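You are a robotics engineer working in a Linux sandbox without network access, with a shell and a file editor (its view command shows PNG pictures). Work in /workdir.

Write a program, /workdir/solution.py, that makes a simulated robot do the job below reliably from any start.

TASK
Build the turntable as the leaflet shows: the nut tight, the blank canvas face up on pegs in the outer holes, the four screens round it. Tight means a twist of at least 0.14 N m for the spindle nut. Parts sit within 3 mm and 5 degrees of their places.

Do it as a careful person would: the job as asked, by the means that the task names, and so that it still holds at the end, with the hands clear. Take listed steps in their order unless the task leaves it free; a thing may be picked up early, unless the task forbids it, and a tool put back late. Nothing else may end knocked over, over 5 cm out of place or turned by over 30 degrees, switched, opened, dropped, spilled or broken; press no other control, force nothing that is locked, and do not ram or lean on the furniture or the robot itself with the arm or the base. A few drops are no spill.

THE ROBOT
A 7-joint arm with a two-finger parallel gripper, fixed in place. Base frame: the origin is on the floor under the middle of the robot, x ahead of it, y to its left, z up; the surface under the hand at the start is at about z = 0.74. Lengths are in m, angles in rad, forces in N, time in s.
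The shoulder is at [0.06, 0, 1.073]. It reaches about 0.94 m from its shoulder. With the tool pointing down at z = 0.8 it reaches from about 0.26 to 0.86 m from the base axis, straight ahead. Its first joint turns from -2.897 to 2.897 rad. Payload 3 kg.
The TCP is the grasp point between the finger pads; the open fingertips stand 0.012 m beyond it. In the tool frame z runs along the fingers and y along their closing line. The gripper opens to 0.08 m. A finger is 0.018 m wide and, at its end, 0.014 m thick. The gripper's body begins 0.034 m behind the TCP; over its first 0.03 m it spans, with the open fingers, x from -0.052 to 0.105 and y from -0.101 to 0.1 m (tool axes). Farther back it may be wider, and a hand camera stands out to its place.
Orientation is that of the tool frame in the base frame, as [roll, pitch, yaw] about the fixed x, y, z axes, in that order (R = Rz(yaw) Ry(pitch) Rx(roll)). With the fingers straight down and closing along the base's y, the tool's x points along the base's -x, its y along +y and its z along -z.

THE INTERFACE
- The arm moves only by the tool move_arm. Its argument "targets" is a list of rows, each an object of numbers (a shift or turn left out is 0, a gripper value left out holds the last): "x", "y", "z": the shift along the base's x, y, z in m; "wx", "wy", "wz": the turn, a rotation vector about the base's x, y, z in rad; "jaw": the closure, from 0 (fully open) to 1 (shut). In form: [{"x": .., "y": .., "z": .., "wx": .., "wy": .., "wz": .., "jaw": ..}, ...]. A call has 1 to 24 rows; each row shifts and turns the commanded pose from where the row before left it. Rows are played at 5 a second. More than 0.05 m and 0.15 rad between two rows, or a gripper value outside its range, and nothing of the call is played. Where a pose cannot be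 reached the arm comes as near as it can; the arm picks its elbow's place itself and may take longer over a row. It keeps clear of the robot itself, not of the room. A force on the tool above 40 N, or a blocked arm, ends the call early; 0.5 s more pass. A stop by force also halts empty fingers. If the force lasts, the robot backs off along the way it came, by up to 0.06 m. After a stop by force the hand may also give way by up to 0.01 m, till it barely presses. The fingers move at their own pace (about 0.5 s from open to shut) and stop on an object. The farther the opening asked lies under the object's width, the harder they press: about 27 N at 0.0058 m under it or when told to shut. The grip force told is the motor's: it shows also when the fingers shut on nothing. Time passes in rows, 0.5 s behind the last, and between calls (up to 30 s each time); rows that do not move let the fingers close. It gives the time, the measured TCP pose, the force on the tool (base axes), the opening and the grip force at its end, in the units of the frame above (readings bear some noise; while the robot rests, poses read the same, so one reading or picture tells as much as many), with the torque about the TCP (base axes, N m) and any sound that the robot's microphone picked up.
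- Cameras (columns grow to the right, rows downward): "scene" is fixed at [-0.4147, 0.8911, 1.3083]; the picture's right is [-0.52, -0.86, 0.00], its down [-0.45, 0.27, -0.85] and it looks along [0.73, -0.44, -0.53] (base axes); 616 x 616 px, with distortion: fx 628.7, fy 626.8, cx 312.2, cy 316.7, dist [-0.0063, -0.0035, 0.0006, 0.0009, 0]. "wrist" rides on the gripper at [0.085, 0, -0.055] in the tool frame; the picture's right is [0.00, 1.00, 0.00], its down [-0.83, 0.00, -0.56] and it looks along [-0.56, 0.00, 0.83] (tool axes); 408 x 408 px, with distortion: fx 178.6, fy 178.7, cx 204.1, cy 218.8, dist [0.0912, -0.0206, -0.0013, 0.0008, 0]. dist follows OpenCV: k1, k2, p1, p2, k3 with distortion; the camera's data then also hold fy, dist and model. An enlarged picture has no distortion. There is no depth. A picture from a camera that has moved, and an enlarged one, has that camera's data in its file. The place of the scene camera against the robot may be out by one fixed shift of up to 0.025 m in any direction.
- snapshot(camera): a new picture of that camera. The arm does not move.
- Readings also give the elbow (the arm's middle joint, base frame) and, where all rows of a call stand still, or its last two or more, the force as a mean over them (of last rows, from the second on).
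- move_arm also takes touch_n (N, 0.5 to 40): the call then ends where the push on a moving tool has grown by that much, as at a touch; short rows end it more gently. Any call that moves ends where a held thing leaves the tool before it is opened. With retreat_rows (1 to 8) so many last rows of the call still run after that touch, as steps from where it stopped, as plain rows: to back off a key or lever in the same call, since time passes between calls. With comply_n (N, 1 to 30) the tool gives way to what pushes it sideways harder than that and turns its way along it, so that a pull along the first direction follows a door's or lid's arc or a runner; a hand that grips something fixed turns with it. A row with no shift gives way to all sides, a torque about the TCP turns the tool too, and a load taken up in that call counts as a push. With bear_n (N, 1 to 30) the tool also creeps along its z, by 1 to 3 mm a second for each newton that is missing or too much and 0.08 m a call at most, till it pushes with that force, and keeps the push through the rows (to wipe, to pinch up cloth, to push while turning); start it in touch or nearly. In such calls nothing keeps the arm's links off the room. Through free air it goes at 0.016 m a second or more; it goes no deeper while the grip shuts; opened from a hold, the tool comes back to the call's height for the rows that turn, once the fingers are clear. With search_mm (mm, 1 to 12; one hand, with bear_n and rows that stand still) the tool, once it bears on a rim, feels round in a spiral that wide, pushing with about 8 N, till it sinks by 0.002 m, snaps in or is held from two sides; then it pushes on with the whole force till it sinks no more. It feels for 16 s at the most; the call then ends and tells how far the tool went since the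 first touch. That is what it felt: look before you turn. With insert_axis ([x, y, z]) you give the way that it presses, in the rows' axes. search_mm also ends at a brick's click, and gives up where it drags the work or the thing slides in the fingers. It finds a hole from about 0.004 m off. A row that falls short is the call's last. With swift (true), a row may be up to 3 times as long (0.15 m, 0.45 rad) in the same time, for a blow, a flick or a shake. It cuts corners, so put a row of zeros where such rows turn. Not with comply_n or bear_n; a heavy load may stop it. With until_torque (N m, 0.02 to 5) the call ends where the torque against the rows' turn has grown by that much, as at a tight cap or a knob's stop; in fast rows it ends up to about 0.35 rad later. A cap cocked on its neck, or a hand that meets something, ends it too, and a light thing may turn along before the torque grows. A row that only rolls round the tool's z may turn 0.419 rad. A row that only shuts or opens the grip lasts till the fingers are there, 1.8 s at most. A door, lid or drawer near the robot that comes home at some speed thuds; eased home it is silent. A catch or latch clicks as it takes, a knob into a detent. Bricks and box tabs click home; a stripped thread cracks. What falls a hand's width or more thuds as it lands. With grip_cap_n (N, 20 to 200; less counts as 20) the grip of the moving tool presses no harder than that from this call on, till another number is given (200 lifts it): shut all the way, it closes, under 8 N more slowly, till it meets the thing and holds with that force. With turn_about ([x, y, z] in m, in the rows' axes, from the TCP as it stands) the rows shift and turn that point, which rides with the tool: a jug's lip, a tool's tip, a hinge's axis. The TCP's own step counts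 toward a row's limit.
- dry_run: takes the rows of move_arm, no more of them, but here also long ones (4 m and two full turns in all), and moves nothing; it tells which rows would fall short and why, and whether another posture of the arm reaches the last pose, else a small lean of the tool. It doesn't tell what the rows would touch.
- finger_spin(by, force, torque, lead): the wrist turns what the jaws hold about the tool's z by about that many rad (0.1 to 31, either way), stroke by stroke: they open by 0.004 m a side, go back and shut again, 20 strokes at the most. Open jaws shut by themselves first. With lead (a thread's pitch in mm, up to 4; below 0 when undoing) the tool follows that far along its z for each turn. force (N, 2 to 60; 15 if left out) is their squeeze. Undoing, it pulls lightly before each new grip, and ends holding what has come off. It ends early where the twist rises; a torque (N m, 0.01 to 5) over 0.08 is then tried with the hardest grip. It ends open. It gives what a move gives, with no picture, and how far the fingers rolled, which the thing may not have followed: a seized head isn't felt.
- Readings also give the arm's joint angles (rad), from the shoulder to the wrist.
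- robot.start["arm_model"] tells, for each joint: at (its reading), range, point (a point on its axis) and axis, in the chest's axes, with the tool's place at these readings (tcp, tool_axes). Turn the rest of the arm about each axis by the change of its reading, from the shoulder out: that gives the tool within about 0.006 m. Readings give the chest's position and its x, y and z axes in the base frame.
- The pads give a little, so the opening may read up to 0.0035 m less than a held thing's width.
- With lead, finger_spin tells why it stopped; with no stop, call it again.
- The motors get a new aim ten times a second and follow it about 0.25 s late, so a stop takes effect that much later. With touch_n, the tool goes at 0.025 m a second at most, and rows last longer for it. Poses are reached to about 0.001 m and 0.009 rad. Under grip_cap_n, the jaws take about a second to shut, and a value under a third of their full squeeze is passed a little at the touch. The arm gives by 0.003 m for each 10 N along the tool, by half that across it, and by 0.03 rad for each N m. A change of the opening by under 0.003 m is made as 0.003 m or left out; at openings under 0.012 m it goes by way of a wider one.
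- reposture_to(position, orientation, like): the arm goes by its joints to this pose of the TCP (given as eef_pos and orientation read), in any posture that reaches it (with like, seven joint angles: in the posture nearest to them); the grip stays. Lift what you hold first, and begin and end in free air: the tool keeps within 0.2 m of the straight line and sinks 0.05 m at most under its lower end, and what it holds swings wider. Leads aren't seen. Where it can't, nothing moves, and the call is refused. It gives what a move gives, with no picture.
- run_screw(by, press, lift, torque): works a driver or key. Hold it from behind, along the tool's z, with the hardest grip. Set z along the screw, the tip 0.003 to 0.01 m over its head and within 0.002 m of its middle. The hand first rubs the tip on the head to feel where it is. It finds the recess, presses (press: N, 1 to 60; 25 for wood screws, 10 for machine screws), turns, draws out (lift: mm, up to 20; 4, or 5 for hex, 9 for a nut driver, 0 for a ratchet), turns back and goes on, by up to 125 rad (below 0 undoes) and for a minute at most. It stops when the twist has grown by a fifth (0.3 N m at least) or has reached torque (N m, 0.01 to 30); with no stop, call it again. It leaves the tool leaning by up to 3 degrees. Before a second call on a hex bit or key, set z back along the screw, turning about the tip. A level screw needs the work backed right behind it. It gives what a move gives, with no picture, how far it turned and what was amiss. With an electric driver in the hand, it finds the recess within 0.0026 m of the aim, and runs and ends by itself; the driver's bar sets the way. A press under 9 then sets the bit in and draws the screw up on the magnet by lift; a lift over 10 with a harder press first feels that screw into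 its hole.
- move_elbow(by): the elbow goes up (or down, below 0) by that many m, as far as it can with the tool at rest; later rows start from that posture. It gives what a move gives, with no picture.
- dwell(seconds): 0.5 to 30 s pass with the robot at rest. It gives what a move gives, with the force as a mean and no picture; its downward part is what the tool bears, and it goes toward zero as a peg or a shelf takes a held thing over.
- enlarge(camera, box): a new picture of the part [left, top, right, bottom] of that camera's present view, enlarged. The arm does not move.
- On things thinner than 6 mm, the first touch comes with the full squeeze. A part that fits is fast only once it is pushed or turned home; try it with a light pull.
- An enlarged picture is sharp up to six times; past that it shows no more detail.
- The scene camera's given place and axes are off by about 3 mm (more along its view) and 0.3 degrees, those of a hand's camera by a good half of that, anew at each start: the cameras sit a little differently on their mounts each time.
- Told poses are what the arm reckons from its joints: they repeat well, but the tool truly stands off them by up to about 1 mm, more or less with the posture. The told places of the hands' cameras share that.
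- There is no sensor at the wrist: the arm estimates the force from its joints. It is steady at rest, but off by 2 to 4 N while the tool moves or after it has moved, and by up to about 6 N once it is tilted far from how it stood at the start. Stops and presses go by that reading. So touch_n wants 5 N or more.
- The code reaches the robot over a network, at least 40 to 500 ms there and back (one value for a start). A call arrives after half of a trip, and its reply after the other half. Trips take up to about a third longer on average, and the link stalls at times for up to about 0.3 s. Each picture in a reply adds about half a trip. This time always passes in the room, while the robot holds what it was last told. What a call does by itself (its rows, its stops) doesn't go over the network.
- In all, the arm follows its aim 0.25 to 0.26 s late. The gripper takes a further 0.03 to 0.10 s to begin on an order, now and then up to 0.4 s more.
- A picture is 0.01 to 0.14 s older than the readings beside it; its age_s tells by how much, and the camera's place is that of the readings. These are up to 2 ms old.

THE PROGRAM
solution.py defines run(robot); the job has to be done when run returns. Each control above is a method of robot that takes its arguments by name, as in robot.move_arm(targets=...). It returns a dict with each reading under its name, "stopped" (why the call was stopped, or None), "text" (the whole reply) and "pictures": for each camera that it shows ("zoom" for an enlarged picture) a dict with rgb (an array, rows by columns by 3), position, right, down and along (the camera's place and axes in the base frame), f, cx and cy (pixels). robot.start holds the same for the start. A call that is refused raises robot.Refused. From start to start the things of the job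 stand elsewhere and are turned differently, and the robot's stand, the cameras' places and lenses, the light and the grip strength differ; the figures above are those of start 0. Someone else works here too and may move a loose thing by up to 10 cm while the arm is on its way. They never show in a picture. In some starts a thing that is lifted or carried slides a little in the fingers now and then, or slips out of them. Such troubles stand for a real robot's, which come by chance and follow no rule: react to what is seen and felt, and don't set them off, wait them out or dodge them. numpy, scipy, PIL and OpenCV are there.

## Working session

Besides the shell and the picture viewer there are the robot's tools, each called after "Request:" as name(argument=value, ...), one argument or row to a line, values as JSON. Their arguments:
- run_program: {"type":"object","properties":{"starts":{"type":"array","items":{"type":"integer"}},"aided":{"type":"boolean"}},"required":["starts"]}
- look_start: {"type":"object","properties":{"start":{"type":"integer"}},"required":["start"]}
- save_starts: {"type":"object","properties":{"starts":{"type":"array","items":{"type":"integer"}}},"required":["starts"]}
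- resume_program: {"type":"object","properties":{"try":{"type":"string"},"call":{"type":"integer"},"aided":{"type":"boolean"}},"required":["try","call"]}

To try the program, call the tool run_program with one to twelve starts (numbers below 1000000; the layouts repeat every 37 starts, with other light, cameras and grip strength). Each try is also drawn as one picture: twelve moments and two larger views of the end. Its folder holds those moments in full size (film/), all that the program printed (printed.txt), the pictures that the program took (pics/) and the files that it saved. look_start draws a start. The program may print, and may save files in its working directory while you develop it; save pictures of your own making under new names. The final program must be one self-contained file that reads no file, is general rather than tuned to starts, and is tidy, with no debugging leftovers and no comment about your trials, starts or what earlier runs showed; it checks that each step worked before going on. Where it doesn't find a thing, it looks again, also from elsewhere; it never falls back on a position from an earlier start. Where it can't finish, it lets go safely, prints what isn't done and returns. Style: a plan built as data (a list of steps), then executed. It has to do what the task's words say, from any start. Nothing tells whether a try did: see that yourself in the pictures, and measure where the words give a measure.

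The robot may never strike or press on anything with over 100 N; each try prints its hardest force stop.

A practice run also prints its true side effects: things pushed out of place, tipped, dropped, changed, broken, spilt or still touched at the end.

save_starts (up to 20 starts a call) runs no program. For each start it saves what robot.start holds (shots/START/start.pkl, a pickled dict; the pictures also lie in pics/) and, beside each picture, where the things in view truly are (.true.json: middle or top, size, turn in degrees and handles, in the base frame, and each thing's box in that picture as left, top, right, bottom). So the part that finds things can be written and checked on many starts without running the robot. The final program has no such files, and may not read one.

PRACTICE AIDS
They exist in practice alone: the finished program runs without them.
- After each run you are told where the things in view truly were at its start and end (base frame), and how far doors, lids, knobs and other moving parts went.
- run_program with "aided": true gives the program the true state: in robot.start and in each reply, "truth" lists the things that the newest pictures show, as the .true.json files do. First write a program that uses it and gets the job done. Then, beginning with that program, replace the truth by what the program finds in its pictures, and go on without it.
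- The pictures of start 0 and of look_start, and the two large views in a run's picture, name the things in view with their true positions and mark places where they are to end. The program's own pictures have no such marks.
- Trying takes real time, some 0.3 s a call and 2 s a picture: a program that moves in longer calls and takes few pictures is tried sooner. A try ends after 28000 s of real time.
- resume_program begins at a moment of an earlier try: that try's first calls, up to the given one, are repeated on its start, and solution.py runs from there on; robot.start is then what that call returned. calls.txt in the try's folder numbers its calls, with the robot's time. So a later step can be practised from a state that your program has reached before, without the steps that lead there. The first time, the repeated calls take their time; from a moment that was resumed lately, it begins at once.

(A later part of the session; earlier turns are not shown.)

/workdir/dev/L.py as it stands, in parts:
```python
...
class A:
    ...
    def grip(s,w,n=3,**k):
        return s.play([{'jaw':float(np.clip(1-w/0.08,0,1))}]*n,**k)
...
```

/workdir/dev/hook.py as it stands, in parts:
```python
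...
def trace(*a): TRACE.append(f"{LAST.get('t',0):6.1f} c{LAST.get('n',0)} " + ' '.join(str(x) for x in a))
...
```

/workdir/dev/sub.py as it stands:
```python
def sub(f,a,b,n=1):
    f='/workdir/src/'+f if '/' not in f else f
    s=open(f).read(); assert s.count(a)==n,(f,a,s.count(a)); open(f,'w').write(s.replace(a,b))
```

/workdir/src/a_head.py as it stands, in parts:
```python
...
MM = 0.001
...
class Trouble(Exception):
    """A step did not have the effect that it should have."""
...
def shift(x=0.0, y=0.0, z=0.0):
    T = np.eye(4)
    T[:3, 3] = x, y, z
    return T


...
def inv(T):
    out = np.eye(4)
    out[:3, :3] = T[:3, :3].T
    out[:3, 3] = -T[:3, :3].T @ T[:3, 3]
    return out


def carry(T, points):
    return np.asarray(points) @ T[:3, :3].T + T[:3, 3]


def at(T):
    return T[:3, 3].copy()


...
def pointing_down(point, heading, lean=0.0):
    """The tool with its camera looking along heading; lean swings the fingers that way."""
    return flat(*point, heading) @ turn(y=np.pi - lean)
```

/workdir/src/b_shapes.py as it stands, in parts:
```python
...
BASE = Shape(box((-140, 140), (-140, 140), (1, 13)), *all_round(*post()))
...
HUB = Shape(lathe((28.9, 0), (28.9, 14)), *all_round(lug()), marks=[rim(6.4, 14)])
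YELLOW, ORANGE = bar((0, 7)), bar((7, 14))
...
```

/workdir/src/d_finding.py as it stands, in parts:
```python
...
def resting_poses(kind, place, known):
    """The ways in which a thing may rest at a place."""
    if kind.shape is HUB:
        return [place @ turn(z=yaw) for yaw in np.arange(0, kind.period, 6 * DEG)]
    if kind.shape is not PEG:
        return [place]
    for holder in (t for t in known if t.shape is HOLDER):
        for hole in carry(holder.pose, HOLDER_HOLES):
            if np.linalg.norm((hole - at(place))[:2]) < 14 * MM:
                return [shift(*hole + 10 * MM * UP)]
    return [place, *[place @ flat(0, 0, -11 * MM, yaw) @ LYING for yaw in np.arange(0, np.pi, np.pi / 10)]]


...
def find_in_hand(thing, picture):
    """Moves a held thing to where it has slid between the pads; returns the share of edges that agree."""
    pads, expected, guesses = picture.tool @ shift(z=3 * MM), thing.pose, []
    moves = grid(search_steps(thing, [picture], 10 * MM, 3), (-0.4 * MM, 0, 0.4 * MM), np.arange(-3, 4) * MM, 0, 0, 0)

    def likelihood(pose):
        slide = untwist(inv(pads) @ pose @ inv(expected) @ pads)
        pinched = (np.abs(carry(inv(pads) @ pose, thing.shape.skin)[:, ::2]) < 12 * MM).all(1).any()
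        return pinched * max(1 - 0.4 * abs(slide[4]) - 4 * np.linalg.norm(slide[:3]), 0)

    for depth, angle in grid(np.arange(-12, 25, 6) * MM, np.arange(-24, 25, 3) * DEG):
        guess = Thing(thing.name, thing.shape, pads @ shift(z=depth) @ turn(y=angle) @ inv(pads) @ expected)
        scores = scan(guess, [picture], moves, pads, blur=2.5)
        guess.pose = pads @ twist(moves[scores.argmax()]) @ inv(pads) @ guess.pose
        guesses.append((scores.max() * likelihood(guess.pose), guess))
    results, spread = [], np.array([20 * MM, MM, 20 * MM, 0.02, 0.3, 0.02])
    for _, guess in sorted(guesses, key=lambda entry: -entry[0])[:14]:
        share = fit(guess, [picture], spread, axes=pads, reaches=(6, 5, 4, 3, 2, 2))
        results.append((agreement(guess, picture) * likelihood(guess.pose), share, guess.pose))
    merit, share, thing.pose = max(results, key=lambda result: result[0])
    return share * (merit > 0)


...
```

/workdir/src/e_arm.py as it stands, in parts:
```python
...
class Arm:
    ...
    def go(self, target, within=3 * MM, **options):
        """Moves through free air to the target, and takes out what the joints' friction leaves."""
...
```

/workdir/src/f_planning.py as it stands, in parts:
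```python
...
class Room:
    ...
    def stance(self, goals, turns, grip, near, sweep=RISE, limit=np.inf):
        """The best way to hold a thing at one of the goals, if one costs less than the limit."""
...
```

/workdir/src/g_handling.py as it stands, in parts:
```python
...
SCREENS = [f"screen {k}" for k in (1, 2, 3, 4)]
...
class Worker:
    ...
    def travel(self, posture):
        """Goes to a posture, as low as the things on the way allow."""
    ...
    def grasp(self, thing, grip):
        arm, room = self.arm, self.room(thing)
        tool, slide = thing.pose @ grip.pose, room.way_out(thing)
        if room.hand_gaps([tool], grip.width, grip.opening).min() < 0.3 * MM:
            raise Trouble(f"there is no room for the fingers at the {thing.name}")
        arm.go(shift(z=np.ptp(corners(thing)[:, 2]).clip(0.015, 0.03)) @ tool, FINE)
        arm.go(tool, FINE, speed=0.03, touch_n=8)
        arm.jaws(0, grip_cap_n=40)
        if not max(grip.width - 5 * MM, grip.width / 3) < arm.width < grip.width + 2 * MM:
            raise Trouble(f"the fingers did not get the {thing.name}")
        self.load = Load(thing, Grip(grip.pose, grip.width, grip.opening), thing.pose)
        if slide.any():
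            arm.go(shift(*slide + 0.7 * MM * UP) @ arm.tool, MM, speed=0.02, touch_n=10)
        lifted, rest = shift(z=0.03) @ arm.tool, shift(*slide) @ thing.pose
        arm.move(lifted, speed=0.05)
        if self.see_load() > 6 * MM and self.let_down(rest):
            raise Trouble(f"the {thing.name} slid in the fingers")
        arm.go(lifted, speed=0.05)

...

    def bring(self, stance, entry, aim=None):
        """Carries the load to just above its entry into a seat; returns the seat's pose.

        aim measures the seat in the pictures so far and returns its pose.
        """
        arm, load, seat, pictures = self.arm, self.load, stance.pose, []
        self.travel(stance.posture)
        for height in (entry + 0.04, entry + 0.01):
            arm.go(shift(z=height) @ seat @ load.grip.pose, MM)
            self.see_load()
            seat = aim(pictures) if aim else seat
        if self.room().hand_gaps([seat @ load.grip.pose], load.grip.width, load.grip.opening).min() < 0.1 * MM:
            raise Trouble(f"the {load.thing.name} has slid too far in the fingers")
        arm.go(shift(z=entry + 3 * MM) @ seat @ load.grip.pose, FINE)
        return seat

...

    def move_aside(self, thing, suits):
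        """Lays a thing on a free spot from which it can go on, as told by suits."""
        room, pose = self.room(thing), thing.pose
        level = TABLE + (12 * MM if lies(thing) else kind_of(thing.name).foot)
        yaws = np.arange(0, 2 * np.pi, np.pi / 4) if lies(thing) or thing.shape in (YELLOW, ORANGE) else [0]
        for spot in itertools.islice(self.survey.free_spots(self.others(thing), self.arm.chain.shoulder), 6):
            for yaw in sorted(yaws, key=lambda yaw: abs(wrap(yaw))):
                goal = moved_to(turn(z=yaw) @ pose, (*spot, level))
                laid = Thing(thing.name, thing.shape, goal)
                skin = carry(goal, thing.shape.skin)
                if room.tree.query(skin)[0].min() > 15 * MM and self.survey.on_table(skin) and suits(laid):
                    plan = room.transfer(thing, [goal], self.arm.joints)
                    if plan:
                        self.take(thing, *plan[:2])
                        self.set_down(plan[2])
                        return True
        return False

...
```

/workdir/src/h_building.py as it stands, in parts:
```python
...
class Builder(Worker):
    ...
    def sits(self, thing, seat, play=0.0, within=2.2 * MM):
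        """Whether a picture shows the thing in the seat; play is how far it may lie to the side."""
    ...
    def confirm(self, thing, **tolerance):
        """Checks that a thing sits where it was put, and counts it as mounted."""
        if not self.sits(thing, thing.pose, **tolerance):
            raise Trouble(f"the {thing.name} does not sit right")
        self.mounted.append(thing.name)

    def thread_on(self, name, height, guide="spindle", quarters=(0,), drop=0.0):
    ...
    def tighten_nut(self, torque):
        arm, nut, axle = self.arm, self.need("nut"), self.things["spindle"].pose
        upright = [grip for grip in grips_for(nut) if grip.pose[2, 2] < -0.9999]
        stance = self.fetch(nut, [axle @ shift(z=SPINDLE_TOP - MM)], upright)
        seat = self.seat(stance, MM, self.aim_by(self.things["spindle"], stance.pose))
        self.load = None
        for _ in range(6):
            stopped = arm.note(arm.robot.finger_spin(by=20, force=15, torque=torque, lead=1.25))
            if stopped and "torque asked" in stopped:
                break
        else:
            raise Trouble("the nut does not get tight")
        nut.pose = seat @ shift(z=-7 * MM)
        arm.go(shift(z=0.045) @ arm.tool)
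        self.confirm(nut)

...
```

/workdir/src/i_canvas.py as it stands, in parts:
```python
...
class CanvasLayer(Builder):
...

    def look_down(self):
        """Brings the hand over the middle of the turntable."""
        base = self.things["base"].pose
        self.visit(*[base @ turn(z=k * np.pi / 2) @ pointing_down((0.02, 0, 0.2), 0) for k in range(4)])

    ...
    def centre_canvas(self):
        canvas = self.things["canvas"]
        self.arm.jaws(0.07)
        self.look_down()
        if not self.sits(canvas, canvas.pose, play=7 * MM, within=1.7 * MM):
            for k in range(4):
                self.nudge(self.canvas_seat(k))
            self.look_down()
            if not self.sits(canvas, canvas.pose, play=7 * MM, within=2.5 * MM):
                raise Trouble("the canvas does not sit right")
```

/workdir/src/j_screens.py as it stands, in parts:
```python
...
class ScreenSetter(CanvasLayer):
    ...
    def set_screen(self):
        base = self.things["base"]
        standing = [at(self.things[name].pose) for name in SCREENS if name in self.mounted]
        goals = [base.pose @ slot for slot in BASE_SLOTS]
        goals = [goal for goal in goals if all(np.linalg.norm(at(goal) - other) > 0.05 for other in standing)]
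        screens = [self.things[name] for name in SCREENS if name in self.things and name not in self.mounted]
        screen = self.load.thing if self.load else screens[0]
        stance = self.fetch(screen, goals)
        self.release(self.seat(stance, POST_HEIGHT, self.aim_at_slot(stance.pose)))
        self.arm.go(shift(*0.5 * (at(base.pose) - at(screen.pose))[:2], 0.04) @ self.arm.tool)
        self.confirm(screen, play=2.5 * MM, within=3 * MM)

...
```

View /workdir/dev/m.png

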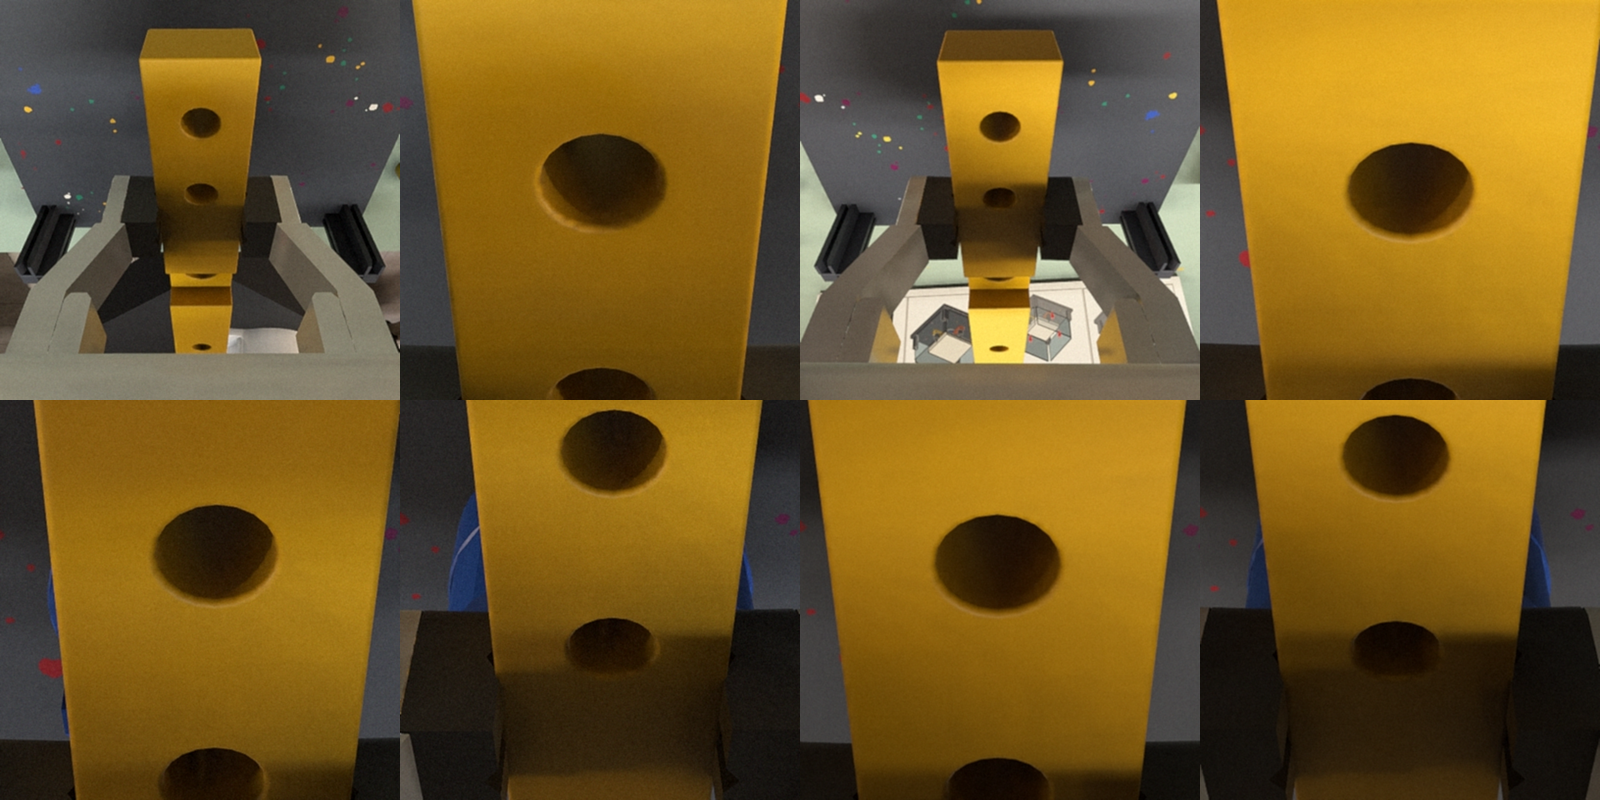

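```bash
cd /workdir; PYTHONPATH=dev python - <<'E'
from sub import sub
sub('g_handling.py', '''    def bring(self, stance, entry, aim=None):
        """Carries the load to just above its entry into a seat; returns the seat's pose.

        aim measures the seat in the pictures so far and returns its pose.
        """
        arm, load, seat, pictures = self.arm, self.load, stance.pose, []
        self.travel(stance.posture)
        for height in (entry + 0.04, entry + 0.01):
            arm.go(shift(z=height) @ seat @ load.grip.pose, MM)
''','''    def bring(self, stance, entry, aim=None):
        """Carries the load to just above its entry into a seat; returns the seat's pose.

        aim measures the seat in the pictures so far and returns its pose. The yellow arm would hide
        the hub, so it waits to one side for the first of them.
        """
        arm, load, seat, pictures = self.arm, self.load, stance.pose, []
        self.travel(stance.posture)
        for height, aside in ((entry + 0.04, 0.06 * bool(aim and load.thing.shape is YELLOW)), (entry + 0.01, 0)):
            arm.go(shift(z=height) @ seat @ load.grip.pose @ shift(y=aside), MM)
''')
sub('h_building.py', '''        if not self.sits(thing, thing.pose, **tolerance):
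            raise Trouble(f"the {thing.name} does not sit right")
        self.mounted.append(thing.name)
''','''        for aside in (0, 0.03, -0.06):
            self.arm.go(shift(z=abs(aside) / 2) @ self.arm.tool @ shift(y=aside))
            if self.sits(thing, thing.pose, **tolerance):
                return self.mounted.append(thing.name)
        raise Trouble(f"the {thing.name} does not sit right")
''')
sub('j_screens.py', "self.confirm(screen, play=2.5 * MM, within=3 * MM)", "self.confirm(screen, play=2.5 * MM, within=5 * MM)")
sub('j_screens.py', '''        self.look_down()
        wrong = [name for name in ("canvas", *SCREENS)
                 if not self.sits(self.things[name], self.things[name].pose, play=2.5 * MM, within=3 * MM)]
        self.arm.go(shift(z=0.1) @ self.arm.tool)
''','''        self.look_down(0.3)
        wrong = [name for name in ("canvas", *SCREENS)
                 if not self.sits(self.things[name], self.things[name].pose, play=2.5 * MM, within=5 * MM)]
''')
sub('i_canvas.py', '''    def look_down(self):''','''    def look_down(self, height=0.2):''')
sub('i_canvas.py', "pointing_down((0.02, 0, 0.2), 0)","pointing_down((0.02, 0, height), 0)")
sub('d_finding.py', "np.array([20 * MM, MM, 20 * MM, 0.02, 0.3, 0.02])", "np.array([20 * MM, MM, 20 * MM, 0.02, 0.3, 0.15 if thing.shape is HUB else 0.02])")
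sub('d_finding.py', '''    if kind.shape is HUB:
        return [place @ turn''', '''    if any(t.shape is BASE and np.abs(carry(inv(t.pose), at(place))[:2]).max() < 0.14 for t in known):
        place = shift(z=14 * MM) @ place
    if kind.shape is HUB:
        return [place @ turn''')
E
sh dev/build.sh; cat > dev/sumrun.py <<'E'
# usage: sumrun.py NNN : notable lines of each try
import glob,sys,re
for d in sorted(glob.glob(f'/workdir/runs/{sys.argv[1]}*')):
    print('==',d.split('/')[-1]); n=0
    for l in open(d+'/trace.txt'):
        m=re.search(r'(\w+) ([a-z 0-9]+) p\d+ sh ([\d.]+) d \[(.*?)\] \[(.*?)\]',l); show=False
        if m:
            t=[abs(float(x)) for x in m[4].split()]; r=[abs(float(x)) for x in m[5].split()]
            n+=m[1]=='see_load'
            show=float(m[3])<.36 or (m[1]=='see_load' and (max(t)>1.8 or max(r)>1.5)) or (m[1] in('aim','sits') and (max(t)>2.5 or max(r)>2.5) and m[2]!='canvas') or max(t)>6
            l=re.sub(r' at \[.*?\]','',l)
        elif 'lower left' in l: show=float(l.split()[-1])>1.8
        elif 'stopped' in l: show='changed by as much' not in l and 'torque asked' not in l; l=l.replace("move_arm {'stopped': ",'')
        elif '!!' in l or 'Error' in l or 'cpu' in l or 'move_aside' in l: show=True
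        if show: print(re.sub(r' +',' ',l.strip())[:150])
E
python dev/sumrun.py 026_start[38]
```

```text
1765 solution.py
== 026_start36
153.6 c135 aim hub p57 sh 0.30 d [ 0.4 -0.5 0.1] [-0. -0. 1.5] | true-est [-0.1 -0.3 -0.6] tilt 0
162.2 c141 lower left 23.2
260.4 c215 take nut p78 sh 0.35 d [ 0.3 0.1 -0. ] [-0. 0. 0.] | true-est [-0.3 -0.2 0.8] tilt 0
661.0 c381 see_load canvas p123 sh 0.75 d [-2.8 0.2 -5.5] [ 0. 2.8 -0.2] | true-est [-1.1 -0.2 0.3] tilt 21
940.4 c595 sits screen 3 p177 sh 0.00 d [ 0. -2.5 0. ] [-0. -0. 0.] | true-est [1.4 3.1 0. ] tilt 0
1014.1 c685 sits screen 4 p236 sh 0.00 d [-2.5 -2.5 0. ] [-0. 0. -1.1] | true-est [2.3 2.8 0. ] tilt 0
1052.8 c729 sits screen 4 p265 sh 0.00 d [-2.5 -2.5 0. ] [-0. 0. -1.1] | true-est [2.3 2.8 0. ] tilt 0
1056.5 c730 cpu 106.22744679899999
== 026_start8
53.6 c64 see_load slide ring p35 sh 0.70 d [-2. 0.1 0.2] [ 0.1 0.7 -0. ] | true-est [ 1.2 -0.4 -0.2] tilt 0
102.2 c105 see_load hub p47 sh 0.62 d [0.1 0.1 0. ] [ 0.2 -0.2 -5.7] | true-est [ 1.4 0.3 -0. ] tilt 1
136.5 c134 aim hub p55 sh 0.00 d [-4.2 0.1 0. ] [ 0. -0. 0.] | true-est [5. 3.4 0.8] tilt 0
147.6 c140 'stopped in row 10: the force on the tool passed its limit at'} tcp [0.5735 0.1168 0.7539] F [-0.8, 1.6, -1.9] w 0.0236
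190.3 c192 see_load yellow arm p84 sh 0.70 d [-0.1 0. 0.2] [-0.1 2.1 0.1] | true-est [1.4 0.2 0.7] tilt 2
190.3 c193 aim hub p85 sh 0.00 d [-4.2 0.1 0. ] [ 0. -0. 0.] | true-est [5. 3.4 0.8] tilt 0
242.6 c248 'stopped in row 5: the held thing left the tool; the commande'} tcp [0.5718 0.1172 0.7838] F [-0.6, 0.5, -1.2] w 0.0017
242.6 c248 !! take the yellow arm has left the fingers
292.7 c301 reposture_to {'stopped': 'the held thing left the tool; the commanded pose is now the '} tcp [0.4474 0.2978 0.8599] F [-0.5, 1.9, -1.7] w 0
292.7 c301 !! travel the arm was the held thing left the tool; the commanded pose is now the measured one
292.7 c301 cpu 48.723962539
```

Request:
run_program(
  starts=[0,1,2,5,9,10,11,12],
  aided=true,
)

```text
start 0: the program ran to its end; ended at 929 s after 619 calls; force stops 0; side effects: none; picture: runs/027_start0/film.png
truly, at the start (base frame, m): turntable base middle [0.369, 0.457, 0.776], turned -46.0 degrees; slide ring middle [0.48, 0.196, 0.746], turned -50.0 degrees; hub middle [0.51, 0.266, 0.756], turned -142.0 degrees; yellow arm middle [0.525, 0.147, 0.747], turned 45.0 degrees; orange arm middle [0.581, 0.132, 0.747], turned 45.0 degrees; brass collar middle [0.653, 0.103, 0.744], turned -114.0 degrees; canvas peg middle [0.399, 0.215, 0.763], turned -146.0 degrees; canvas peg middle [0.39, 0.159, 0.763], turned 123.0 degrees; canvas peg middle [0.735, 0.268, 0.752], turned 136.0 degrees; canvas peg middle [0.614, -0.034, 0.763], turned -145.0 degrees; blank canvas middle [0.179, 0.596, 0.798], turned -45.0 degrees; splash screen middle [0.028, 0.747, 0.799], turned 45.0 degrees; splash screen middle [0.05, 0.725, 0.799], turned 45.0 degrees; splash screen middle [0.074, 0.701, 0.799], turned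 45.0 degrees; splash screen middle [0.095, 0.68, 0.799], turned 45.0 degrees; spindle nut middle [0.609, 0.044, 0.748], turned 77.0 degrees
truly, at the end (base frame, m): turntable base middle [0.369, 0.457, 0.776], turned -46.0 degrees; yellow arm middle [0.369, 0.457, 0.787], turned 44.0 degrees; orange arm middle [0.37, 0.457, 0.787], turned 134.0 degrees; canvas peg middle [0.312, 0.401, 0.804], turned -176.0 degrees; canvas peg middle [0.425, 0.399, 0.804], turned 123.0 degrees; canvas peg middle [0.314, 0.514, 0.804], turned -70.0 degrees; canvas peg middle [0.426, 0.513, 0.804], turned -100.0 degrees; blank canvas middle [0.369, 0.457, 0.822], turned -136.0 degrees; splash screen middle [0.28, 0.371, 0.807], turned 134.0 degrees; splash screen middle [0.456, 0.369, 0.807], turned 44.0 degrees; splash screen middle [0.283, 0.547, 0.807], turned 44.0 degrees; splash screen middle [0.458, 0.544, 0.807], turned -46.0 degrees; leaflet middle [0.55, 0.722, 0.873], turned -54.0 degrees

start 1: the program ran to its end; ended at 1013 s after 693 calls; force stops 0; side effects: none; picture: runs/027_start1/film.png
truly, at the start (base frame, m): turntable base middle [0.28, 0.485, 0.776], turned -45.0 degrees; slide ring middle [0.403, 0.31, 0.746], turned 32.0 degrees; hub middle [0.552, 0.473, 0.756], turned -133.0 degrees; yellow arm middle [0.702, 0.401, 0.747], turned 155.0 degrees; orange arm middle [0.428, 0.227, 0.747], turned 32.0 degrees; brass collar middle [0.686, 0.23, 0.744], turned -163.0 degrees; canvas peg middle [0.415, 0.631, 0.763], turned 156.0 degrees; canvas peg middle [0.598, 0.412, 0.752], turned 104.0 degrees; canvas peg middle [0.598, 0.333, 0.772], turned -45.0 degrees; canvas peg middle [0.492, 0.162, 0.763], turned -62.0 degrees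; blank canvas middle [0.108, 0.667, 0.798], turned -45.0 degrees; splash screen middle [-0.043, 0.818, 0.799], turned 45.0 degrees; splash screen middle [-0.02, 0.795, 0.799], turned 45.0 degrees; splash screen middle [0.004, 0.771, 0.799], turned 45.0 degrees; splash screen middle [0.025, 0.75, 0.799], turned 45.0 degrees; spindle nut middle [0.533, 0.189, 0.748], turned -122.0 degrees
truly, at the end (base frame, m): turntable base middle [0.28, 0.485, 0.776], turned -45.0 degrees; slide ring middle [0.279, 0.485, 0.76], turned 47.0 degrees; yellow arm middle [0.28, 0.485, 0.787], turned 44.0 degrees; orange arm middle [0.28, 0.485, 0.787], turned 133.0 degrees; canvas peg middle [0.225, 0.543, 0.804], turned -145.0 degrees; canvas peg middle [0.337, 0.541, 0.804], turned -155.0 degrees; canvas peg middle [0.335, 0.426, 0.804], turned 89.0 degrees; canvas peg middle [0.222, 0.43, 0.804], turned -18.0 degrees; blank canvas middle [0.28, 0.486, 0.822], turned -136.0 degrees; splash screen middle [0.192, 0.398, 0.807], turned 135.0 degrees; splash screen middle [0.368, 0.573, 0.807], turned 135.0 degrees; splash screen middle [0.368, 0.398, 0.807], turned 45.0 degrees; splash screen middle [0.193, 0.574, 0.807], turned 45.0 degrees; leaflet middle [0.528, 0.737, 0.873], turned -37.0 degrees
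hub on the ring: the hub is not where it was

start 2: the program ran to its end; ended at 215 s after 224 calls; force stops 0; side effects: spin ring is still touched; picture: runs/027_start2/film.png
truly, at the start (base frame, m): turntable base middle [0.458, 0.461, 0.776], turned -46.0 degrees; slide ring middle [0.516, 0.245, 0.746], turned 52.0 degrees; hub middle [0.887, 0.174, 0.756], turned 130.0 degrees; yellow arm middle [0.655, 0.222, 0.747], turned 37.0 degrees; orange arm middle [0.677, 0.161, 0.747], turned 45.0 degrees; brass collar middle [0.704, 0.069, 0.744], turned 163.0 degrees; canvas peg middle [0.595, 0.257, 0.763], turned -134.0 degrees; canvas peg middle [0.736, 0.336, 0.772], turned -45.0 degrees; canvas peg middle [0.774, 0.298, 0.772], turned -45.0 degrees; canvas peg middle [0.734, 0.133, 0.763], turned 70.0 degrees; blank canvas middle [0.285, 0.631, 0.798], turned -45.0 degrees; splash screen middle [0.134, 0.783, 0.799], turned 45.0 degrees; splash screen middle [0.156, 0.76, 0.799], turned 45.0 degrees; splash screen middle [0.18, 0.736, 0.799], turned 45.0 degrees; splash screen middle [0.202, 0.715, 0.799], turned 45.0 degrees; spindle nut middle [0.75, 0.041, 0.748], turned 29.0 degrees
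truly, at the end (base frame, m): turntable base middle [0.458, 0.461, 0.776], turned -46.0 degrees; slide ring middle [0.459, 0.463, 0.857], turned -91.0 degrees; hub middle [0.887, 0.174, 0.756], turned 130.0 degrees; yellow arm middle [0.655, 0.222, 0.747], turned 37.0 degrees; orange arm middle [0.677, 0.161, 0.747], turned 45.0 degrees; brass collar middle [0.704, 0.069, 0.744], turned 163.0 degrees; canvas peg middle [0.595, 0.257, 0.763], turned -134.0 degrees; canvas peg middle [0.736, 0.336, 0.772], turned -45.0 degrees; canvas peg middle [0.774, 0.298, 0.772], turned -45.0 degrees; canvas peg middle [0.734, 0.133, 0.763], turned 70.0 degrees; blank canvas middle [0.285, 0.631, 0.798], turned -45.0 degrees; splash screen middle [0.134, 0.783, 0.799], turned 45.0 degrees; splash screen middle [0.156, 0.76, 0.799], turned 45.0 degrees; splash screen middle [0.18, 0.736, 0.799], turned 45.0 degrees; splash screen middle [0.202, 0.715, 0.799], turned 45.0 degrees; spindle nut middle [0.75, 0.041, 0.748], turned 29.0 degrees
slide ring on the spindle: the slide ring has left the fingers
slide ring on the spindle: the arm was the held thing left the tool; the commanded pose is now the measured one
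slide ring on the spindle: the spindle is not where it was
slide ring on the spindle: the spindle is not where it was
Not done: slide ring on the spindle; hub on the ring; yellow arm in the hub; orange arm across it; collar on the cross; nut tight; peg 1 in an outer hole; peg 2 in an outer hole; peg 3 in an outer hole; peg 4 in an outer hole; canvas on the pegs; canvas between the cones; measure the base again; find the screens; screen 1 in its slots; screen 2 in its slots; screen 3 in its slots; screen 4 in its slots; last look

start 5: the program ran to its end; ended at 381 s after 282 calls; force stops 0; side effects: none; picture: runs/027_start5/film.png
truly, at the start (base frame, m): turntable base middle [0.356, 0.426, 0.776], turned -45.0 degrees; slide ring middle [0.565, 0.195, 0.746], turned -70.0 degrees; hub middle [0.482, 0.254, 0.756], turned 135.0 degrees; yellow arm middle [0.797, 0.236, 0.747], turned 105.0 degrees; orange arm middle [0.596, 0.137, 0.747], turned 47.0 degrees; brass collar middle [0.524, 0.137, 0.744], turned 149.0 degrees; canvas peg middle [0.451, 0.589, 0.763], turned -69.0 degrees; canvas peg middle [0.669, 0.366, 0.752], turned -51.0 degrees; canvas peg middle [0.386, 0.17, 0.763], turned -59.0 degrees; canvas peg middle [0.654, -0.003, 0.763], turned 3.0 degrees; blank canvas middle [0.179, 0.596, 0.798], turned -45.0 degrees; splash screen middle [0.028, 0.747, 0.799], turned 45.0 degrees; splash screen middle [0.05, 0.725, 0.799], turned 45.0 degrees; splash screen middle [0.074, 0.701, 0.799], turned 45.0 degrees; splash screen middle [0.095, 0.68, 0.799], turned 45.0 degrees; spindle nut middle [0.65, 0.095, 0.748], turned 74.0 degrees
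truly, at the end (base frame, m): turntable base middle [0.356, 0.426, 0.776], turned -45.0 degrees; slide ring middle [0.356, 0.426, 0.76], turned -29.0 degrees; hub middle [0.355, 0.426, 0.782], turned 49.0 degrees; yellow arm middle [0.355, 0.426, 0.787], turned 51.0 degrees; orange arm middle [0.596, 0.137, 0.747], turned 47.0 degrees; brass collar middle [0.524, 0.137, 0.744], turned 149.0 degrees; canvas peg middle [0.451, 0.589, 0.763], turned -69.0 degrees; canvas peg middle [0.669, 0.366, 0.752], turned -51.0 degrees; canvas peg middle [0.386, 0.17, 0.763], turned -59.0 degrees; canvas peg middle [0.654, -0.003, 0.763], turned 3.0 degrees; blank canvas middle [0.179, 0.596, 0.798], turned -45.0 degrees; splash screen middle [0.028, 0.747, 0.799], turned 45.0 degrees; splash screen middle [0.05, 0.725, 0.799], turned 45.0 degrees; splash screen middle [0.074, 0.701, 0.799], turned 45.0 degrees; splash screen middle [0.095, 0.68, 0.799], turned 45.0 degrees; spindle nut middle [0.65, 0.095, 0.748], turned 74.0 degrees
yellow arm in the hub: the yellow arm does not sit right
yellow arm in the hub: the yellow arm is not where it was
yellow arm in the hub: there is no room for the fingers at the yellow arm
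yellow arm in the hub: the yellow arm is not where it was
Not done: yellow arm in the hub; orange arm across it; collar on the cross; nut tight; peg 1 in an outer hole; peg 2 in an outer hole; peg 3 in an outer hole; peg 4 in an outer hole; canvas on the pegs; canvas between the cones; measure the base again; find the screens; screen 1 in its slots; screen 2 in its slots; screen 3 in its slots; screen 4 in its slots; last look

start 9: the program ran to its end; ended at 1086 s after 706 calls; force stops 0; side effects: none; picture: runs/027_start9/film.png
truly, at the start (base frame, m): turntable base middle [0.538, 0.147, 0.776], turned 88.0 degrees; slide ring middle [0.342, -0.089, 0.746], turned -84.0 degrees; hub middle [0.467, -0.089, 0.756], turned -20.0 degrees; yellow arm middle [0.783, -0.288, 0.747], turned 157.0 degrees; orange arm middle [0.437, -0.2, 0.747], turned -5.0 degrees; brass collar middle [0.341, 0.0, 0.744], turned -174.0 degrees; canvas peg middle [0.347, 0.113, 0.763], turned 13.0 degrees; canvas peg middle [0.717, -0.166, 0.763], turned -111.0 degrees; canvas peg middle [0.608, -0.187, 0.772], turned -90.0 degrees; canvas peg middle [0.449, -0.27, 0.763], turned 154.0 degrees; blank canvas middle [0.498, 0.395, 0.798], turned -90.0 degrees; splash screen middle [0.498, 0.609, 0.799], turned 0.0 degrees; splash screen middle [0.498, 0.577, 0.799], turned 0.0 degrees; splash screen middle [0.498, 0.543, 0.799], turned 0.0 degrees; splash screen middle [0.498, 0.513, 0.799], turned 0.0 degrees; spindle nut middle [0.38, -0.331, 0.748], turned 1.0 degrees
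truly, at the end (base frame, m): turntable base middle [0.538, 0.147, 0.776], turned 88.0 degrees; yellow arm middle [0.538, 0.147, 0.787], turned 177.0 degrees; orange arm middle [0.538, 0.146, 0.787], turned 86.0 degrees; canvas peg middle [0.543, 0.226, 0.804], turned 9.0 degrees; canvas peg middle [0.458, 0.152, 0.804], turned -115.0 degrees; canvas peg middle [0.617, 0.141, 0.804], turned -95.0 degrees; canvas peg middle [0.533, 0.066, 0.804], turned -120.0 degrees; blank canvas middle [0.537, 0.147, 0.822], turned 176.0 degrees; splash screen middle [0.414, 0.152, 0.807], turned 88.0 degrees; splash screen middle [0.534, 0.023, 0.807], turned -2.0 degrees; splash screen middle [0.662, 0.142, 0.807], turned -92.0 degrees; splash screen middle [0.543, 0.27, 0.807], turned -2.0 degrees; leaflet middle [0.858, 0.134, 0.873], turned -84.0 degrees
screen 2 in its slots: the screen 2 slid in the fingers
screen 2 in its slots: the screen 2 slid in the fingers

start 10: the program ran to its end; ended at 1086 s after 633 calls; force stops 0; side effects: none; picture: runs/027_start10/film.png
truly, at the start (base frame, m): turntable base middle [0.351, 0.509, 0.776], turned -46.0 degrees; slide ring middle [0.324, 0.249, 0.746], turned 34.0 degrees; hub middle [0.49, 0.321, 0.756], turned 161.0 degrees; yellow arm middle [0.503, 0.216, 0.747], turned 41.0 degrees; orange arm middle [0.699, 0.115, 0.747], turned 23.0 degrees; brass collar middle [0.526, 0.034, 0.744], turned -67.0 degrees; canvas peg middle [0.216, 0.355, 0.763], turned 62.0 degrees; canvas peg middle [0.638, 0.417, 0.763], turned -20.0 degrees; canvas peg middle [0.727, 0.444, 0.763], turned -134.0 degrees; canvas peg middle [0.72, 0.306, 0.763], turned 19.0 degrees; blank canvas middle [0.144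, 0.631, 0.798], turned -45.0 degrees; splash screen middle [-0.008, 0.783, 0.799], turned 45.0 degrees; splash screen middle [0.015, 0.76, 0.799], turned 45.0 degrees; splash screen middle [0.039, 0.736, 0.799], turned 45.0 degrees; splash screen middle [0.06, 0.715, 0.799], turned 45.0 degrees; spindle nut middle [0.75, 0.354, 0.748], turned 146.0 degrees
truly, at the end (base frame, m): turntable base middle [0.351, 0.509, 0.776], turned -46.0 degrees; yellow arm middle [0.351, 0.509, 0.787], turned 43.0 degrees; orange arm middle [0.351, 0.509, 0.787], turned 132.0 degrees; canvas peg middle [0.409, 0.564, 0.804], turned 75.0 degrees; canvas peg middle [0.404, 0.449, 0.804], turned 98.0 degrees; canvas peg middle [0.296, 0.568, 0.804], turned -77.0 degrees; canvas peg middle [0.292, 0.455, 0.804], turned 62.0 degrees; blank canvas middle [0.351, 0.51, 0.822], turned -137.0 degrees; splash screen middle [0.438, 0.421, 0.807], turned 44.0 degrees; splash screen middle [0.261, 0.424, 0.807], turned 134.0 degrees; splash screen middle [0.44, 0.596, 0.807], turned 134.0 degrees; splash screen middle [0.266, 0.6, 0.807], turned 44.0 degrees; leaflet middle [0.602, 0.67, 0.873], turned -49.0 degrees

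start 11: the program ran to its end; ended at 291 s after 281 calls; force stops 0; side effects: none; picture: runs/027_start11/film.png
truly, at the start (base frame, m): turntable base middle [0.274, 0.495, 0.776], turned -42.0 degrees; slide ring middle [0.367, 0.21, 0.746], turned 57.0 degrees; hub middle [0.439, 0.278, 0.756], turned 134.0 degrees; yellow arm middle [0.744, 0.391, 0.747], turned 143.0 degrees; orange arm middle [0.531, 0.105, 0.747], turned -44.0 degrees; brass collar middle [0.39, 0.348, 0.744], turned -92.0 degrees; canvas peg middle [0.32, 0.26, 0.763], turned -83.0 degrees; canvas peg middle [0.559, 0.371, 0.772], turned -45.0 degrees; canvas peg middle [0.574, 0.257, 0.763], turned 180.0 degrees; canvas peg middle [0.707, 0.337, 0.763], turned -27.0 degrees; blank canvas middle [0.108, 0.667, 0.798], turned -45.0 degrees; splash screen middle [-0.043, 0.818, 0.799], turned 45.0 degrees; splash screen middle [-0.02, 0.795, 0.799], turned 45.0 degrees; splash screen middle [0.004, 0.771, 0.799], turned 45.0 degrees; splash screen middle [0.025, 0.75, 0.799], turned 45.0 degrees; spindle nut middle [0.588, 0.126, 0.748], turned -22.0 degrees
truly, at the end (base frame, m): turntable base middle [0.274, 0.495, 0.776], turned -42.0 degrees; slide ring middle [0.274, 0.495, 0.76], turned 93.0 degrees; hub middle [0.275, 0.495, 0.782], turned 48.0 degrees; yellow arm middle [0.275, 0.495, 0.787], turned -132.0 degrees; orange arm middle [0.531, 0.105, 0.747], turned -44.0 degrees; brass collar middle [0.39, 0.348, 0.744], turned -92.0 degrees; canvas peg middle [0.32, 0.26, 0.763], turned -83.0 degrees; canvas peg middle [0.559, 0.371, 0.772], turned -45.0 degrees; canvas peg middle [0.574, 0.257, 0.763], turned 180.0 degrees; canvas peg middle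 [0.707, 0.337, 0.763], turned -27.0 degrees; blank canvas middle [0.108, 0.667, 0.798], turned -45.0 degrees; splash screen middle [-0.043, 0.818, 0.799], turned 45.0 degrees; splash screen middle [-0.02, 0.795, 0.799], turned 45.0 degrees; splash screen middle [0.004, 0.771, 0.799], turned 45.0 degrees; splash screen middle [0.025, 0.75, 0.799], turned 45.0 degrees; spindle nut middle [0.473, 0.281, 0.748], turned -38.0 degrees
orange arm across it: there is no way to take the orange arm
orange arm across it: there is no way to take the orange arm
orange arm across it: there is no way to take the orange arm
orange arm across it: there is no way to take the orange arm
Not done: orange arm across it; collar on the cross; nut tight; peg 1 in an outer hole; peg 2 in an outer hole; peg 3 in an outer hole; peg 4 in an outer hole; canvas on the pegs; canvas between the cones; measure the base again; find the screens; screen 1 in its slots; screen 2 in its slots; screen 3 in its slots; screen 4 in its slots; last look

start 12: the program ran to its end; ended at 1118 s after 727 calls; force stops 0; side effects: none; picture: runs/027_start12/film.png
truly, at the start (base frame, m): turntable base middle [0.285, 0.497, 0.776], turned -45.0 degrees; slide ring middle [0.415, 0.358, 0.746], turned 98.0 degrees; hub middle [0.602, 0.475, 0.756], turned 121.0 degrees; yellow arm middle [0.448, 0.253, 0.747], turned 55.0 degrees; orange arm middle [0.511, 0.197, 0.747], turned 43.0 degrees; brass collar middle [0.52, 0.08, 0.744], turned -22.0 degrees; canvas peg middle [0.526, 0.501, 0.763], turned 134.0 degrees; canvas peg middle [0.559, 0.371, 0.772], turned -45.0 degrees; canvas peg middle [0.715, 0.447, 0.763], turned -65.0 degrees; canvas peg middle [0.566, 0.12, 0.763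], turned 163.0 degrees; blank canvas middle [0.108, 0.667, 0.798], turned -45.0 degrees; splash screen middle [-0.043, 0.818, 0.799], turned 45.0 degrees; splash screen middle [-0.02, 0.795, 0.799], turned 45.0 degrees; splash screen middle [0.004, 0.771, 0.799], turned 45.0 degrees; splash screen middle [0.025, 0.75, 0.799], turned 45.0 degrees; spindle nut middle [0.665, 0.143, 0.748], turned -73.0 degrees
truly, at the end (base frame, m): turntable base middle [0.285, 0.497, 0.776], turned -45.0 degrees; yellow arm middle [0.285, 0.496, 0.787], turned 42.0 degrees; orange arm middle [0.285, 0.497, 0.787], turned -47.0 degrees; canvas peg middle [0.23, 0.555, 0.804], turned 131.0 degrees; canvas peg middle [0.344, 0.551, 0.804], turned 1.0 degrees; canvas peg middle [0.226, 0.442, 0.804], turned -22.0 degrees; canvas peg middle [0.34, 0.438, 0.804], turned -62.0 degrees; blank canvas middle [0.285, 0.497, 0.822], turned -137.0 degrees; splash screen middle [0.197, 0.41, 0.807], turned 135.0 degrees; splash screen middle [0.373, 0.583, 0.807], turned 135.0 degrees; splash screen middle [0.373, 0.41, 0.807], turned 45.0 degrees; splash screen middle [0.197, 0.585, 0.807], turned 45.0 degrees; leaflet middle [0.413, 0.749, 0.873], turned -46.0 degrees
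yellow arm in the hub: the fingers did not get the yellow arm
collar on the cross: the arm was the held thing left the tool; the commanded pose is now the measured one
```

```bash
cd /workdir; python dev/sumrun.py 027
```

```text
== 027_start0
151.8 c139 lower left 22.8
236.8 c208 take nut p78 sh 0.35 d [-0.7 0.6 0. ] [-0. -0. 0.] | true-est [0.1 0.6 0.7] tilt 0
239.5 c210 take nut p79 sh 0.34 d [-0. 0.1 0.3] [-0. 0. 0.] | true-est [0.2 0.6 0.4] tilt 0
684.0 c418 see_load canvas p126 sh 0.79 d [-5. 0.1 -2.2] [-0.1 3.3 -0.2] | true-est [-1.8 1.3 1. ] tilt 21
817.5 c522 see_load screen 2 p149 sh 0.79 d [ 2.2 -0.1 -4.6] [-0.1 -6.7 -0. ] | true-est [ 0. 0.1 -0.4] tilt 7
927.4 c619 cpu 115.720611417
== 027_start1
94.7 c94 take hub p43 sh 0.20 d [ 0.2 -2.5 -0.3] [-0. 0. -0.] | true-est [50. 26.3 -0.5] tilt 0
94.7 c94 !! take the hub is not where it was
241.5 c219 lower left 6.8
702.2 c437 see_load canvas p149 sh 0.90 d [-4.2 0.2 -2.8] [-0.1 2.9 -0.2] | true-est [-1.2 -0. 1.6] tilt 21
811.7 c521 lower left 40.4
813.0 c522 lower left 38.3
819.1 c528 see_load screen 1 p169 sh 0.89 d [-0.4 -0. -1. ] [-0.3 -3.3 0. ] | true-est [ 0.1 -0.4 0.1] tilt 3
876.5 c577 lower left 41.9
877.8 c578 lower left 40.1
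884.0 c584 see_load screen 2 p185 sh 0.91 d [-0.4 -0. -1.3] [-0.2 -2. 0. ] | true-est [ 0.1 -0.5 -0.5] tilt 2
964.0 c648 see_load screen 4 p204 sh 0.74 d [2.6 0. 0.5] [-0.1 -0.6 0.1] | true-est [ 0.7 0.3 -1. ] tilt 0
978.5 c659 see_load screen 4 p208 sh 0.92 d [0.4 0. 1.2] [ 0.2 1.6 -0.1] | true-est [-1.5 0.7 2.5] tilt 0
982.8 c663 lower left 39.9
984.1 c664 lower left 38.8
991.0 c670 see_load screen 4 p211 sh 0.93 d [-0.8 0.1 0.7] [-0.1 -2.6 0.1] | true-est [ 0. -0.5 1.8] tilt 3
1011.6 c693 cpu 117.8889751
== 027_start10
330.6 c240 lower left 3.2
332.1 c241 lower left 3.2
347.0 c253 lower left 2.8
348.4 c254 lower left 1.9
773.5 c418 see_load canvas p126 sh 0.76 d [-0.9 0.1 -5.3] [-0.2 3.3 -0.1] | true-est [0.1 2.5 0.3] tilt 21
932.1 c525 see_load screen 2 p149 sh 0.77 d [4.4 0. 0.2] [-0.4 -0. -0. ] | true-est [ 0.6 -0.4 -2. ] tilt 0
991.3 c566 see_load screen 3 p159 sh 0.78 d [ 5.1 -0. -0.2] [-0.1 -0.3 -0. ] | true-est [ 1.1 -0.5 -1.4] tilt 1
1083.0 c633 cpu 115.48881558299999
== 027_start11
70.6 c71 aim spindle p39 sh 0.34 d [ 0.1 -0.1 -0. ] [-0. 0. -0.]
89.0 c83 check_neighbours collar p42 sh 0.35 d [-1.5 -0.1 0. ] [-0. -0. 0.] | true-est [ 0.6 -0.5 0.1] tilt 0
125.9 c111 lower left 36.3
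168.3 c145 lower left 24.8
179.0 c154 take nut p61 sh 0.35 d [1.4 3.3 0. ] [-0. 0. -0.] | true-est [-0.5 0.1 0.9] tilt 0
181.1 c156 take nut p62 sh 0.33 d [-0. 0. -0.2] [-0. 0. -0.] | true-est [-0.5 0.1 1.1] tilt 0
289.2 c280 cpu 51.883733998000004
== 027_start12
144.3 c123 !! take the fingers did not get the yellow arm
259.8 c220 lower left 6.1
261.4 c221 lower left 5.5
311.4 c259 reposture_to {'stopped': 'the held thing left the tool; the commanded pose is now the ', 'heard': 'thud'} tcp [0.4775 0.277 0.8489] F [-0.7
311.4 c259 !! travel the arm was the held thing left the tool; the commanded pose is now the measured one
400.6 c336 take nut p137 sh 0.35 d [-1. -0.5 0. ] [-0. 0. -0.] | true-est [ 1. -0.4 0.7] tilt 0
824.5 c512 see_load canvas p180 sh 0.74 d [-2.2 0.1 -2.3] [-0.1 1.7 -0.1] | true-est [-0.9 1.1 0.4] tilt 21
922.0 c578 see_load screen 1 p193 sh 0.69 d [ 0.9 0.1 -3.2] [ 0.2 -0.8 0.1] | true-est [ 0.6 0.9 -3.7] tilt 1
937.3 c590 lower left 3.3
938.6 c591 lower left 3.2
948.3 c599 see_load screen 1 p200 sh 0.82 d [-0. -0.1 2.2] [-0.2 0.1 0.1] | true-est [ 0.5 0.2 -1.2] tilt 1
984.4 c627 see_load screen 2 p209 sh 0.67 d [ 0.5 0.1 -3.6] [ 0.3 -0.9 0. ] | true-est [ 0.4 1. -5. ] tilt 1
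993.8 c632 see_load screen 2 p210 sh 0.71 d [-0.9 -0.2 2.9] [-0.1 0.5 0.1] | true-est [ 0. 0.4 -1.4] tilt 1
1032.2 c662 see_load screen 3 p219 sh 0.72 d [ 1.2 0.1 -4.7] [ 0.3 -0.8 0.1] | true-est [ 1. 1.4 -5.7] tilt 1
1080.4 c697 see_load screen 4 p229 sh 0.69 d [ 0.9 0.1 -2.9] [ 0.2 -0.6 0. ] | true-est [ 0.4 1.3 -3.3] tilt 1
1096.0 c708 see_load screen 4 p233 sh 0.84 d [-0.1 -0.1 1.3] [0.1 1.6 0. ] | true-est [-0.8 1.9 0. ] tilt 1
1115.6 c727 cpu 129.953431085
== 027_start2
47.2 c59 'stopped in row 5: the held thing left the tool; the commande'} tcp [0.517 0.2448 0.7846] F [-0.8, 0.0, -1.3] w 0.0
47.2 c59 !! take the slide ring has left the fingers
91.3 c106 reposture_to {'stopped': 'the held thing left the tool; the commanded pose is now the '} tcp [0.4587 0.465 0.8884] F [0.0, 0.1, -0.3] w 0.0
91.3 c106 !! travel the arm was the held thing left the tool; the commanded pose is now the measured one
140.3 c159 aim spindle p91 sh 0.00 d [-4.2 -0.1 0. ] [ 0. -0. -0.]
213.6 c223 aim spindle p120 sh 0.00 d [-4.2 -0.1 0. ] [ 0. -0. -0.]
213.6 c223 cpu 41.1393719
== 027_start5
220.5 c155 sits yellow arm p58 sh 0.31 d [-0.7 0.1 -0.5] [-0.9 -0.9 0.8] | true-est [ 0.3 -0.3 -0. ] tilt 0
222.7 c157 sits yellow arm p59 sh 0.27 d [-0.2 -0.1 -0.8] [-0. -0.2 0.2] | true-est [-0.3 0. 0.3] tilt 0
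225.0 c159 sits yellow arm p60 sh 0.28 d [-0.9 0.1 0.1] [-0.9 -0.4 0.6] | true-est [ 0.4 -0.3 -0.6] tilt 0
272.0 c197 take yellow arm p85 sh 0.40 d [ 2.5 10.2 0. ] [ 0. -0. 2.3] | true-est [-3.6 -5.1 -1. ] tilt 0
274.4 c199 take yellow arm p86 sh 0.25 d [ 1.4 -1.9 -0. ] [-0. 0. -2.] | true-est [-5.9 -4.9 -1. ] tilt 0
274.4 c199 !! take the yellow arm is not where it was
321.7 c238 take yellow arm p112 sh 0.36 d [12.6 -2.4 0. ] [-0. -0. 0.] | true-est [-13.4 -13.3 -1. ] tilt 0
324.7 c240 !! take there is no room for the fingers at the yellow arm
377.7 c279 take yellow arm p138 sh 0.38 d [5.9 7.3 0. ] [ 0. -0. 0.] | true-est [-7.5 -9.1 -1.2] tilt 0
380.0 c281 take yellow arm p139 sh 0.26 d [ 0. -1.6 -0. ] [-0. 0. -1.6] | true-est [-8.7 -8.1 -1.2] tilt 0
380.0 c281 !! take the yellow arm is not where it was
380.0 c281 cpu 53.580393203999996
== 027_start9
69.2 c65 see_load slide ring p35 sh 0.51 d [ 2.2 -0. -0.4] [ 0.1 -1.3 -0. ] | true-est [ 1. -0.2 -1.3] tilt 0
78.3 c72 see_load slide ring p38 sh 0.63 d [-1. -0.1 0.7] [-0.3 2.4 -0.2] | true-est [ 1. 0. -0.2] tilt 1
282.4 c221 take nut p78 sh 0.33 d [ 0.1 -0.3 -0. ] [-0. 0. -0.] | true-est [ 0.2 -0.4 0.9] tilt 0
284.7 c223 take nut p79 sh 0.34 d [ 0.1 0.1 -0.2] [-0. 0. -0.] | true-est [ 0.1 -0.5 1.1] tilt 0
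476.8 c251 sits nut p85 sh 0.35 d [-0.4 -0.6 0.7] [ 0.5 -0.2 -0. ] | true-est [0.2 1. 0.5] tilt 0
699.0 c392 see_load canvas p123 sh 0.69 d [-2.1 0.2 -3.2] [ 0. 3.7 -0.1] | true-est [3.1 2.3 0. ] tilt 21
825.5 c485 lower left 2.3
826.8 c486 lower left 1.9
850.1 c505 see_load screen 2 p146 sh 0.78 d [ 8.1 0. -1.4] [-0.1 -0.1 0.1] | true-est [-0.5 0.1 -1.5] tilt 1
858.3 c509 !! take the screen 2 slid in the fingers
903.0 c556 see_load screen 2 p173 sh 0.77 d [ 6.5 0. -8.7] [-0.1 0.2 0.1] | true-est [-0.4 -0.3 -1.3] tilt 1
907.0 c557 lower left 2.6
911.2 c560 !! take the screen 2 slid in the fingers
964.9 c614 see_load screen 2 p200 sh 0.81 d [ 2.5 0. -1.6] [-0.1 -0.6 0.1] | true-est [-0.3 -0. -1.1] tilt 2
1008.7 c646 see_load screen 3 p210 sh 0.72 d [ 4.1 0. -1.2] [-0. -0.7 0.1] | true-est [ 0. -0.2 -1.6] tilt 0
1050.6 c676 see_load screen 4 p220 sh 0.66 d [ 4.4 0. -1.1] [-0.2 -0.8 0.1] | true-est [-0.2 -0. -2. ] tilt 0
1084.1 c705 cpu 126.20516074999999
```

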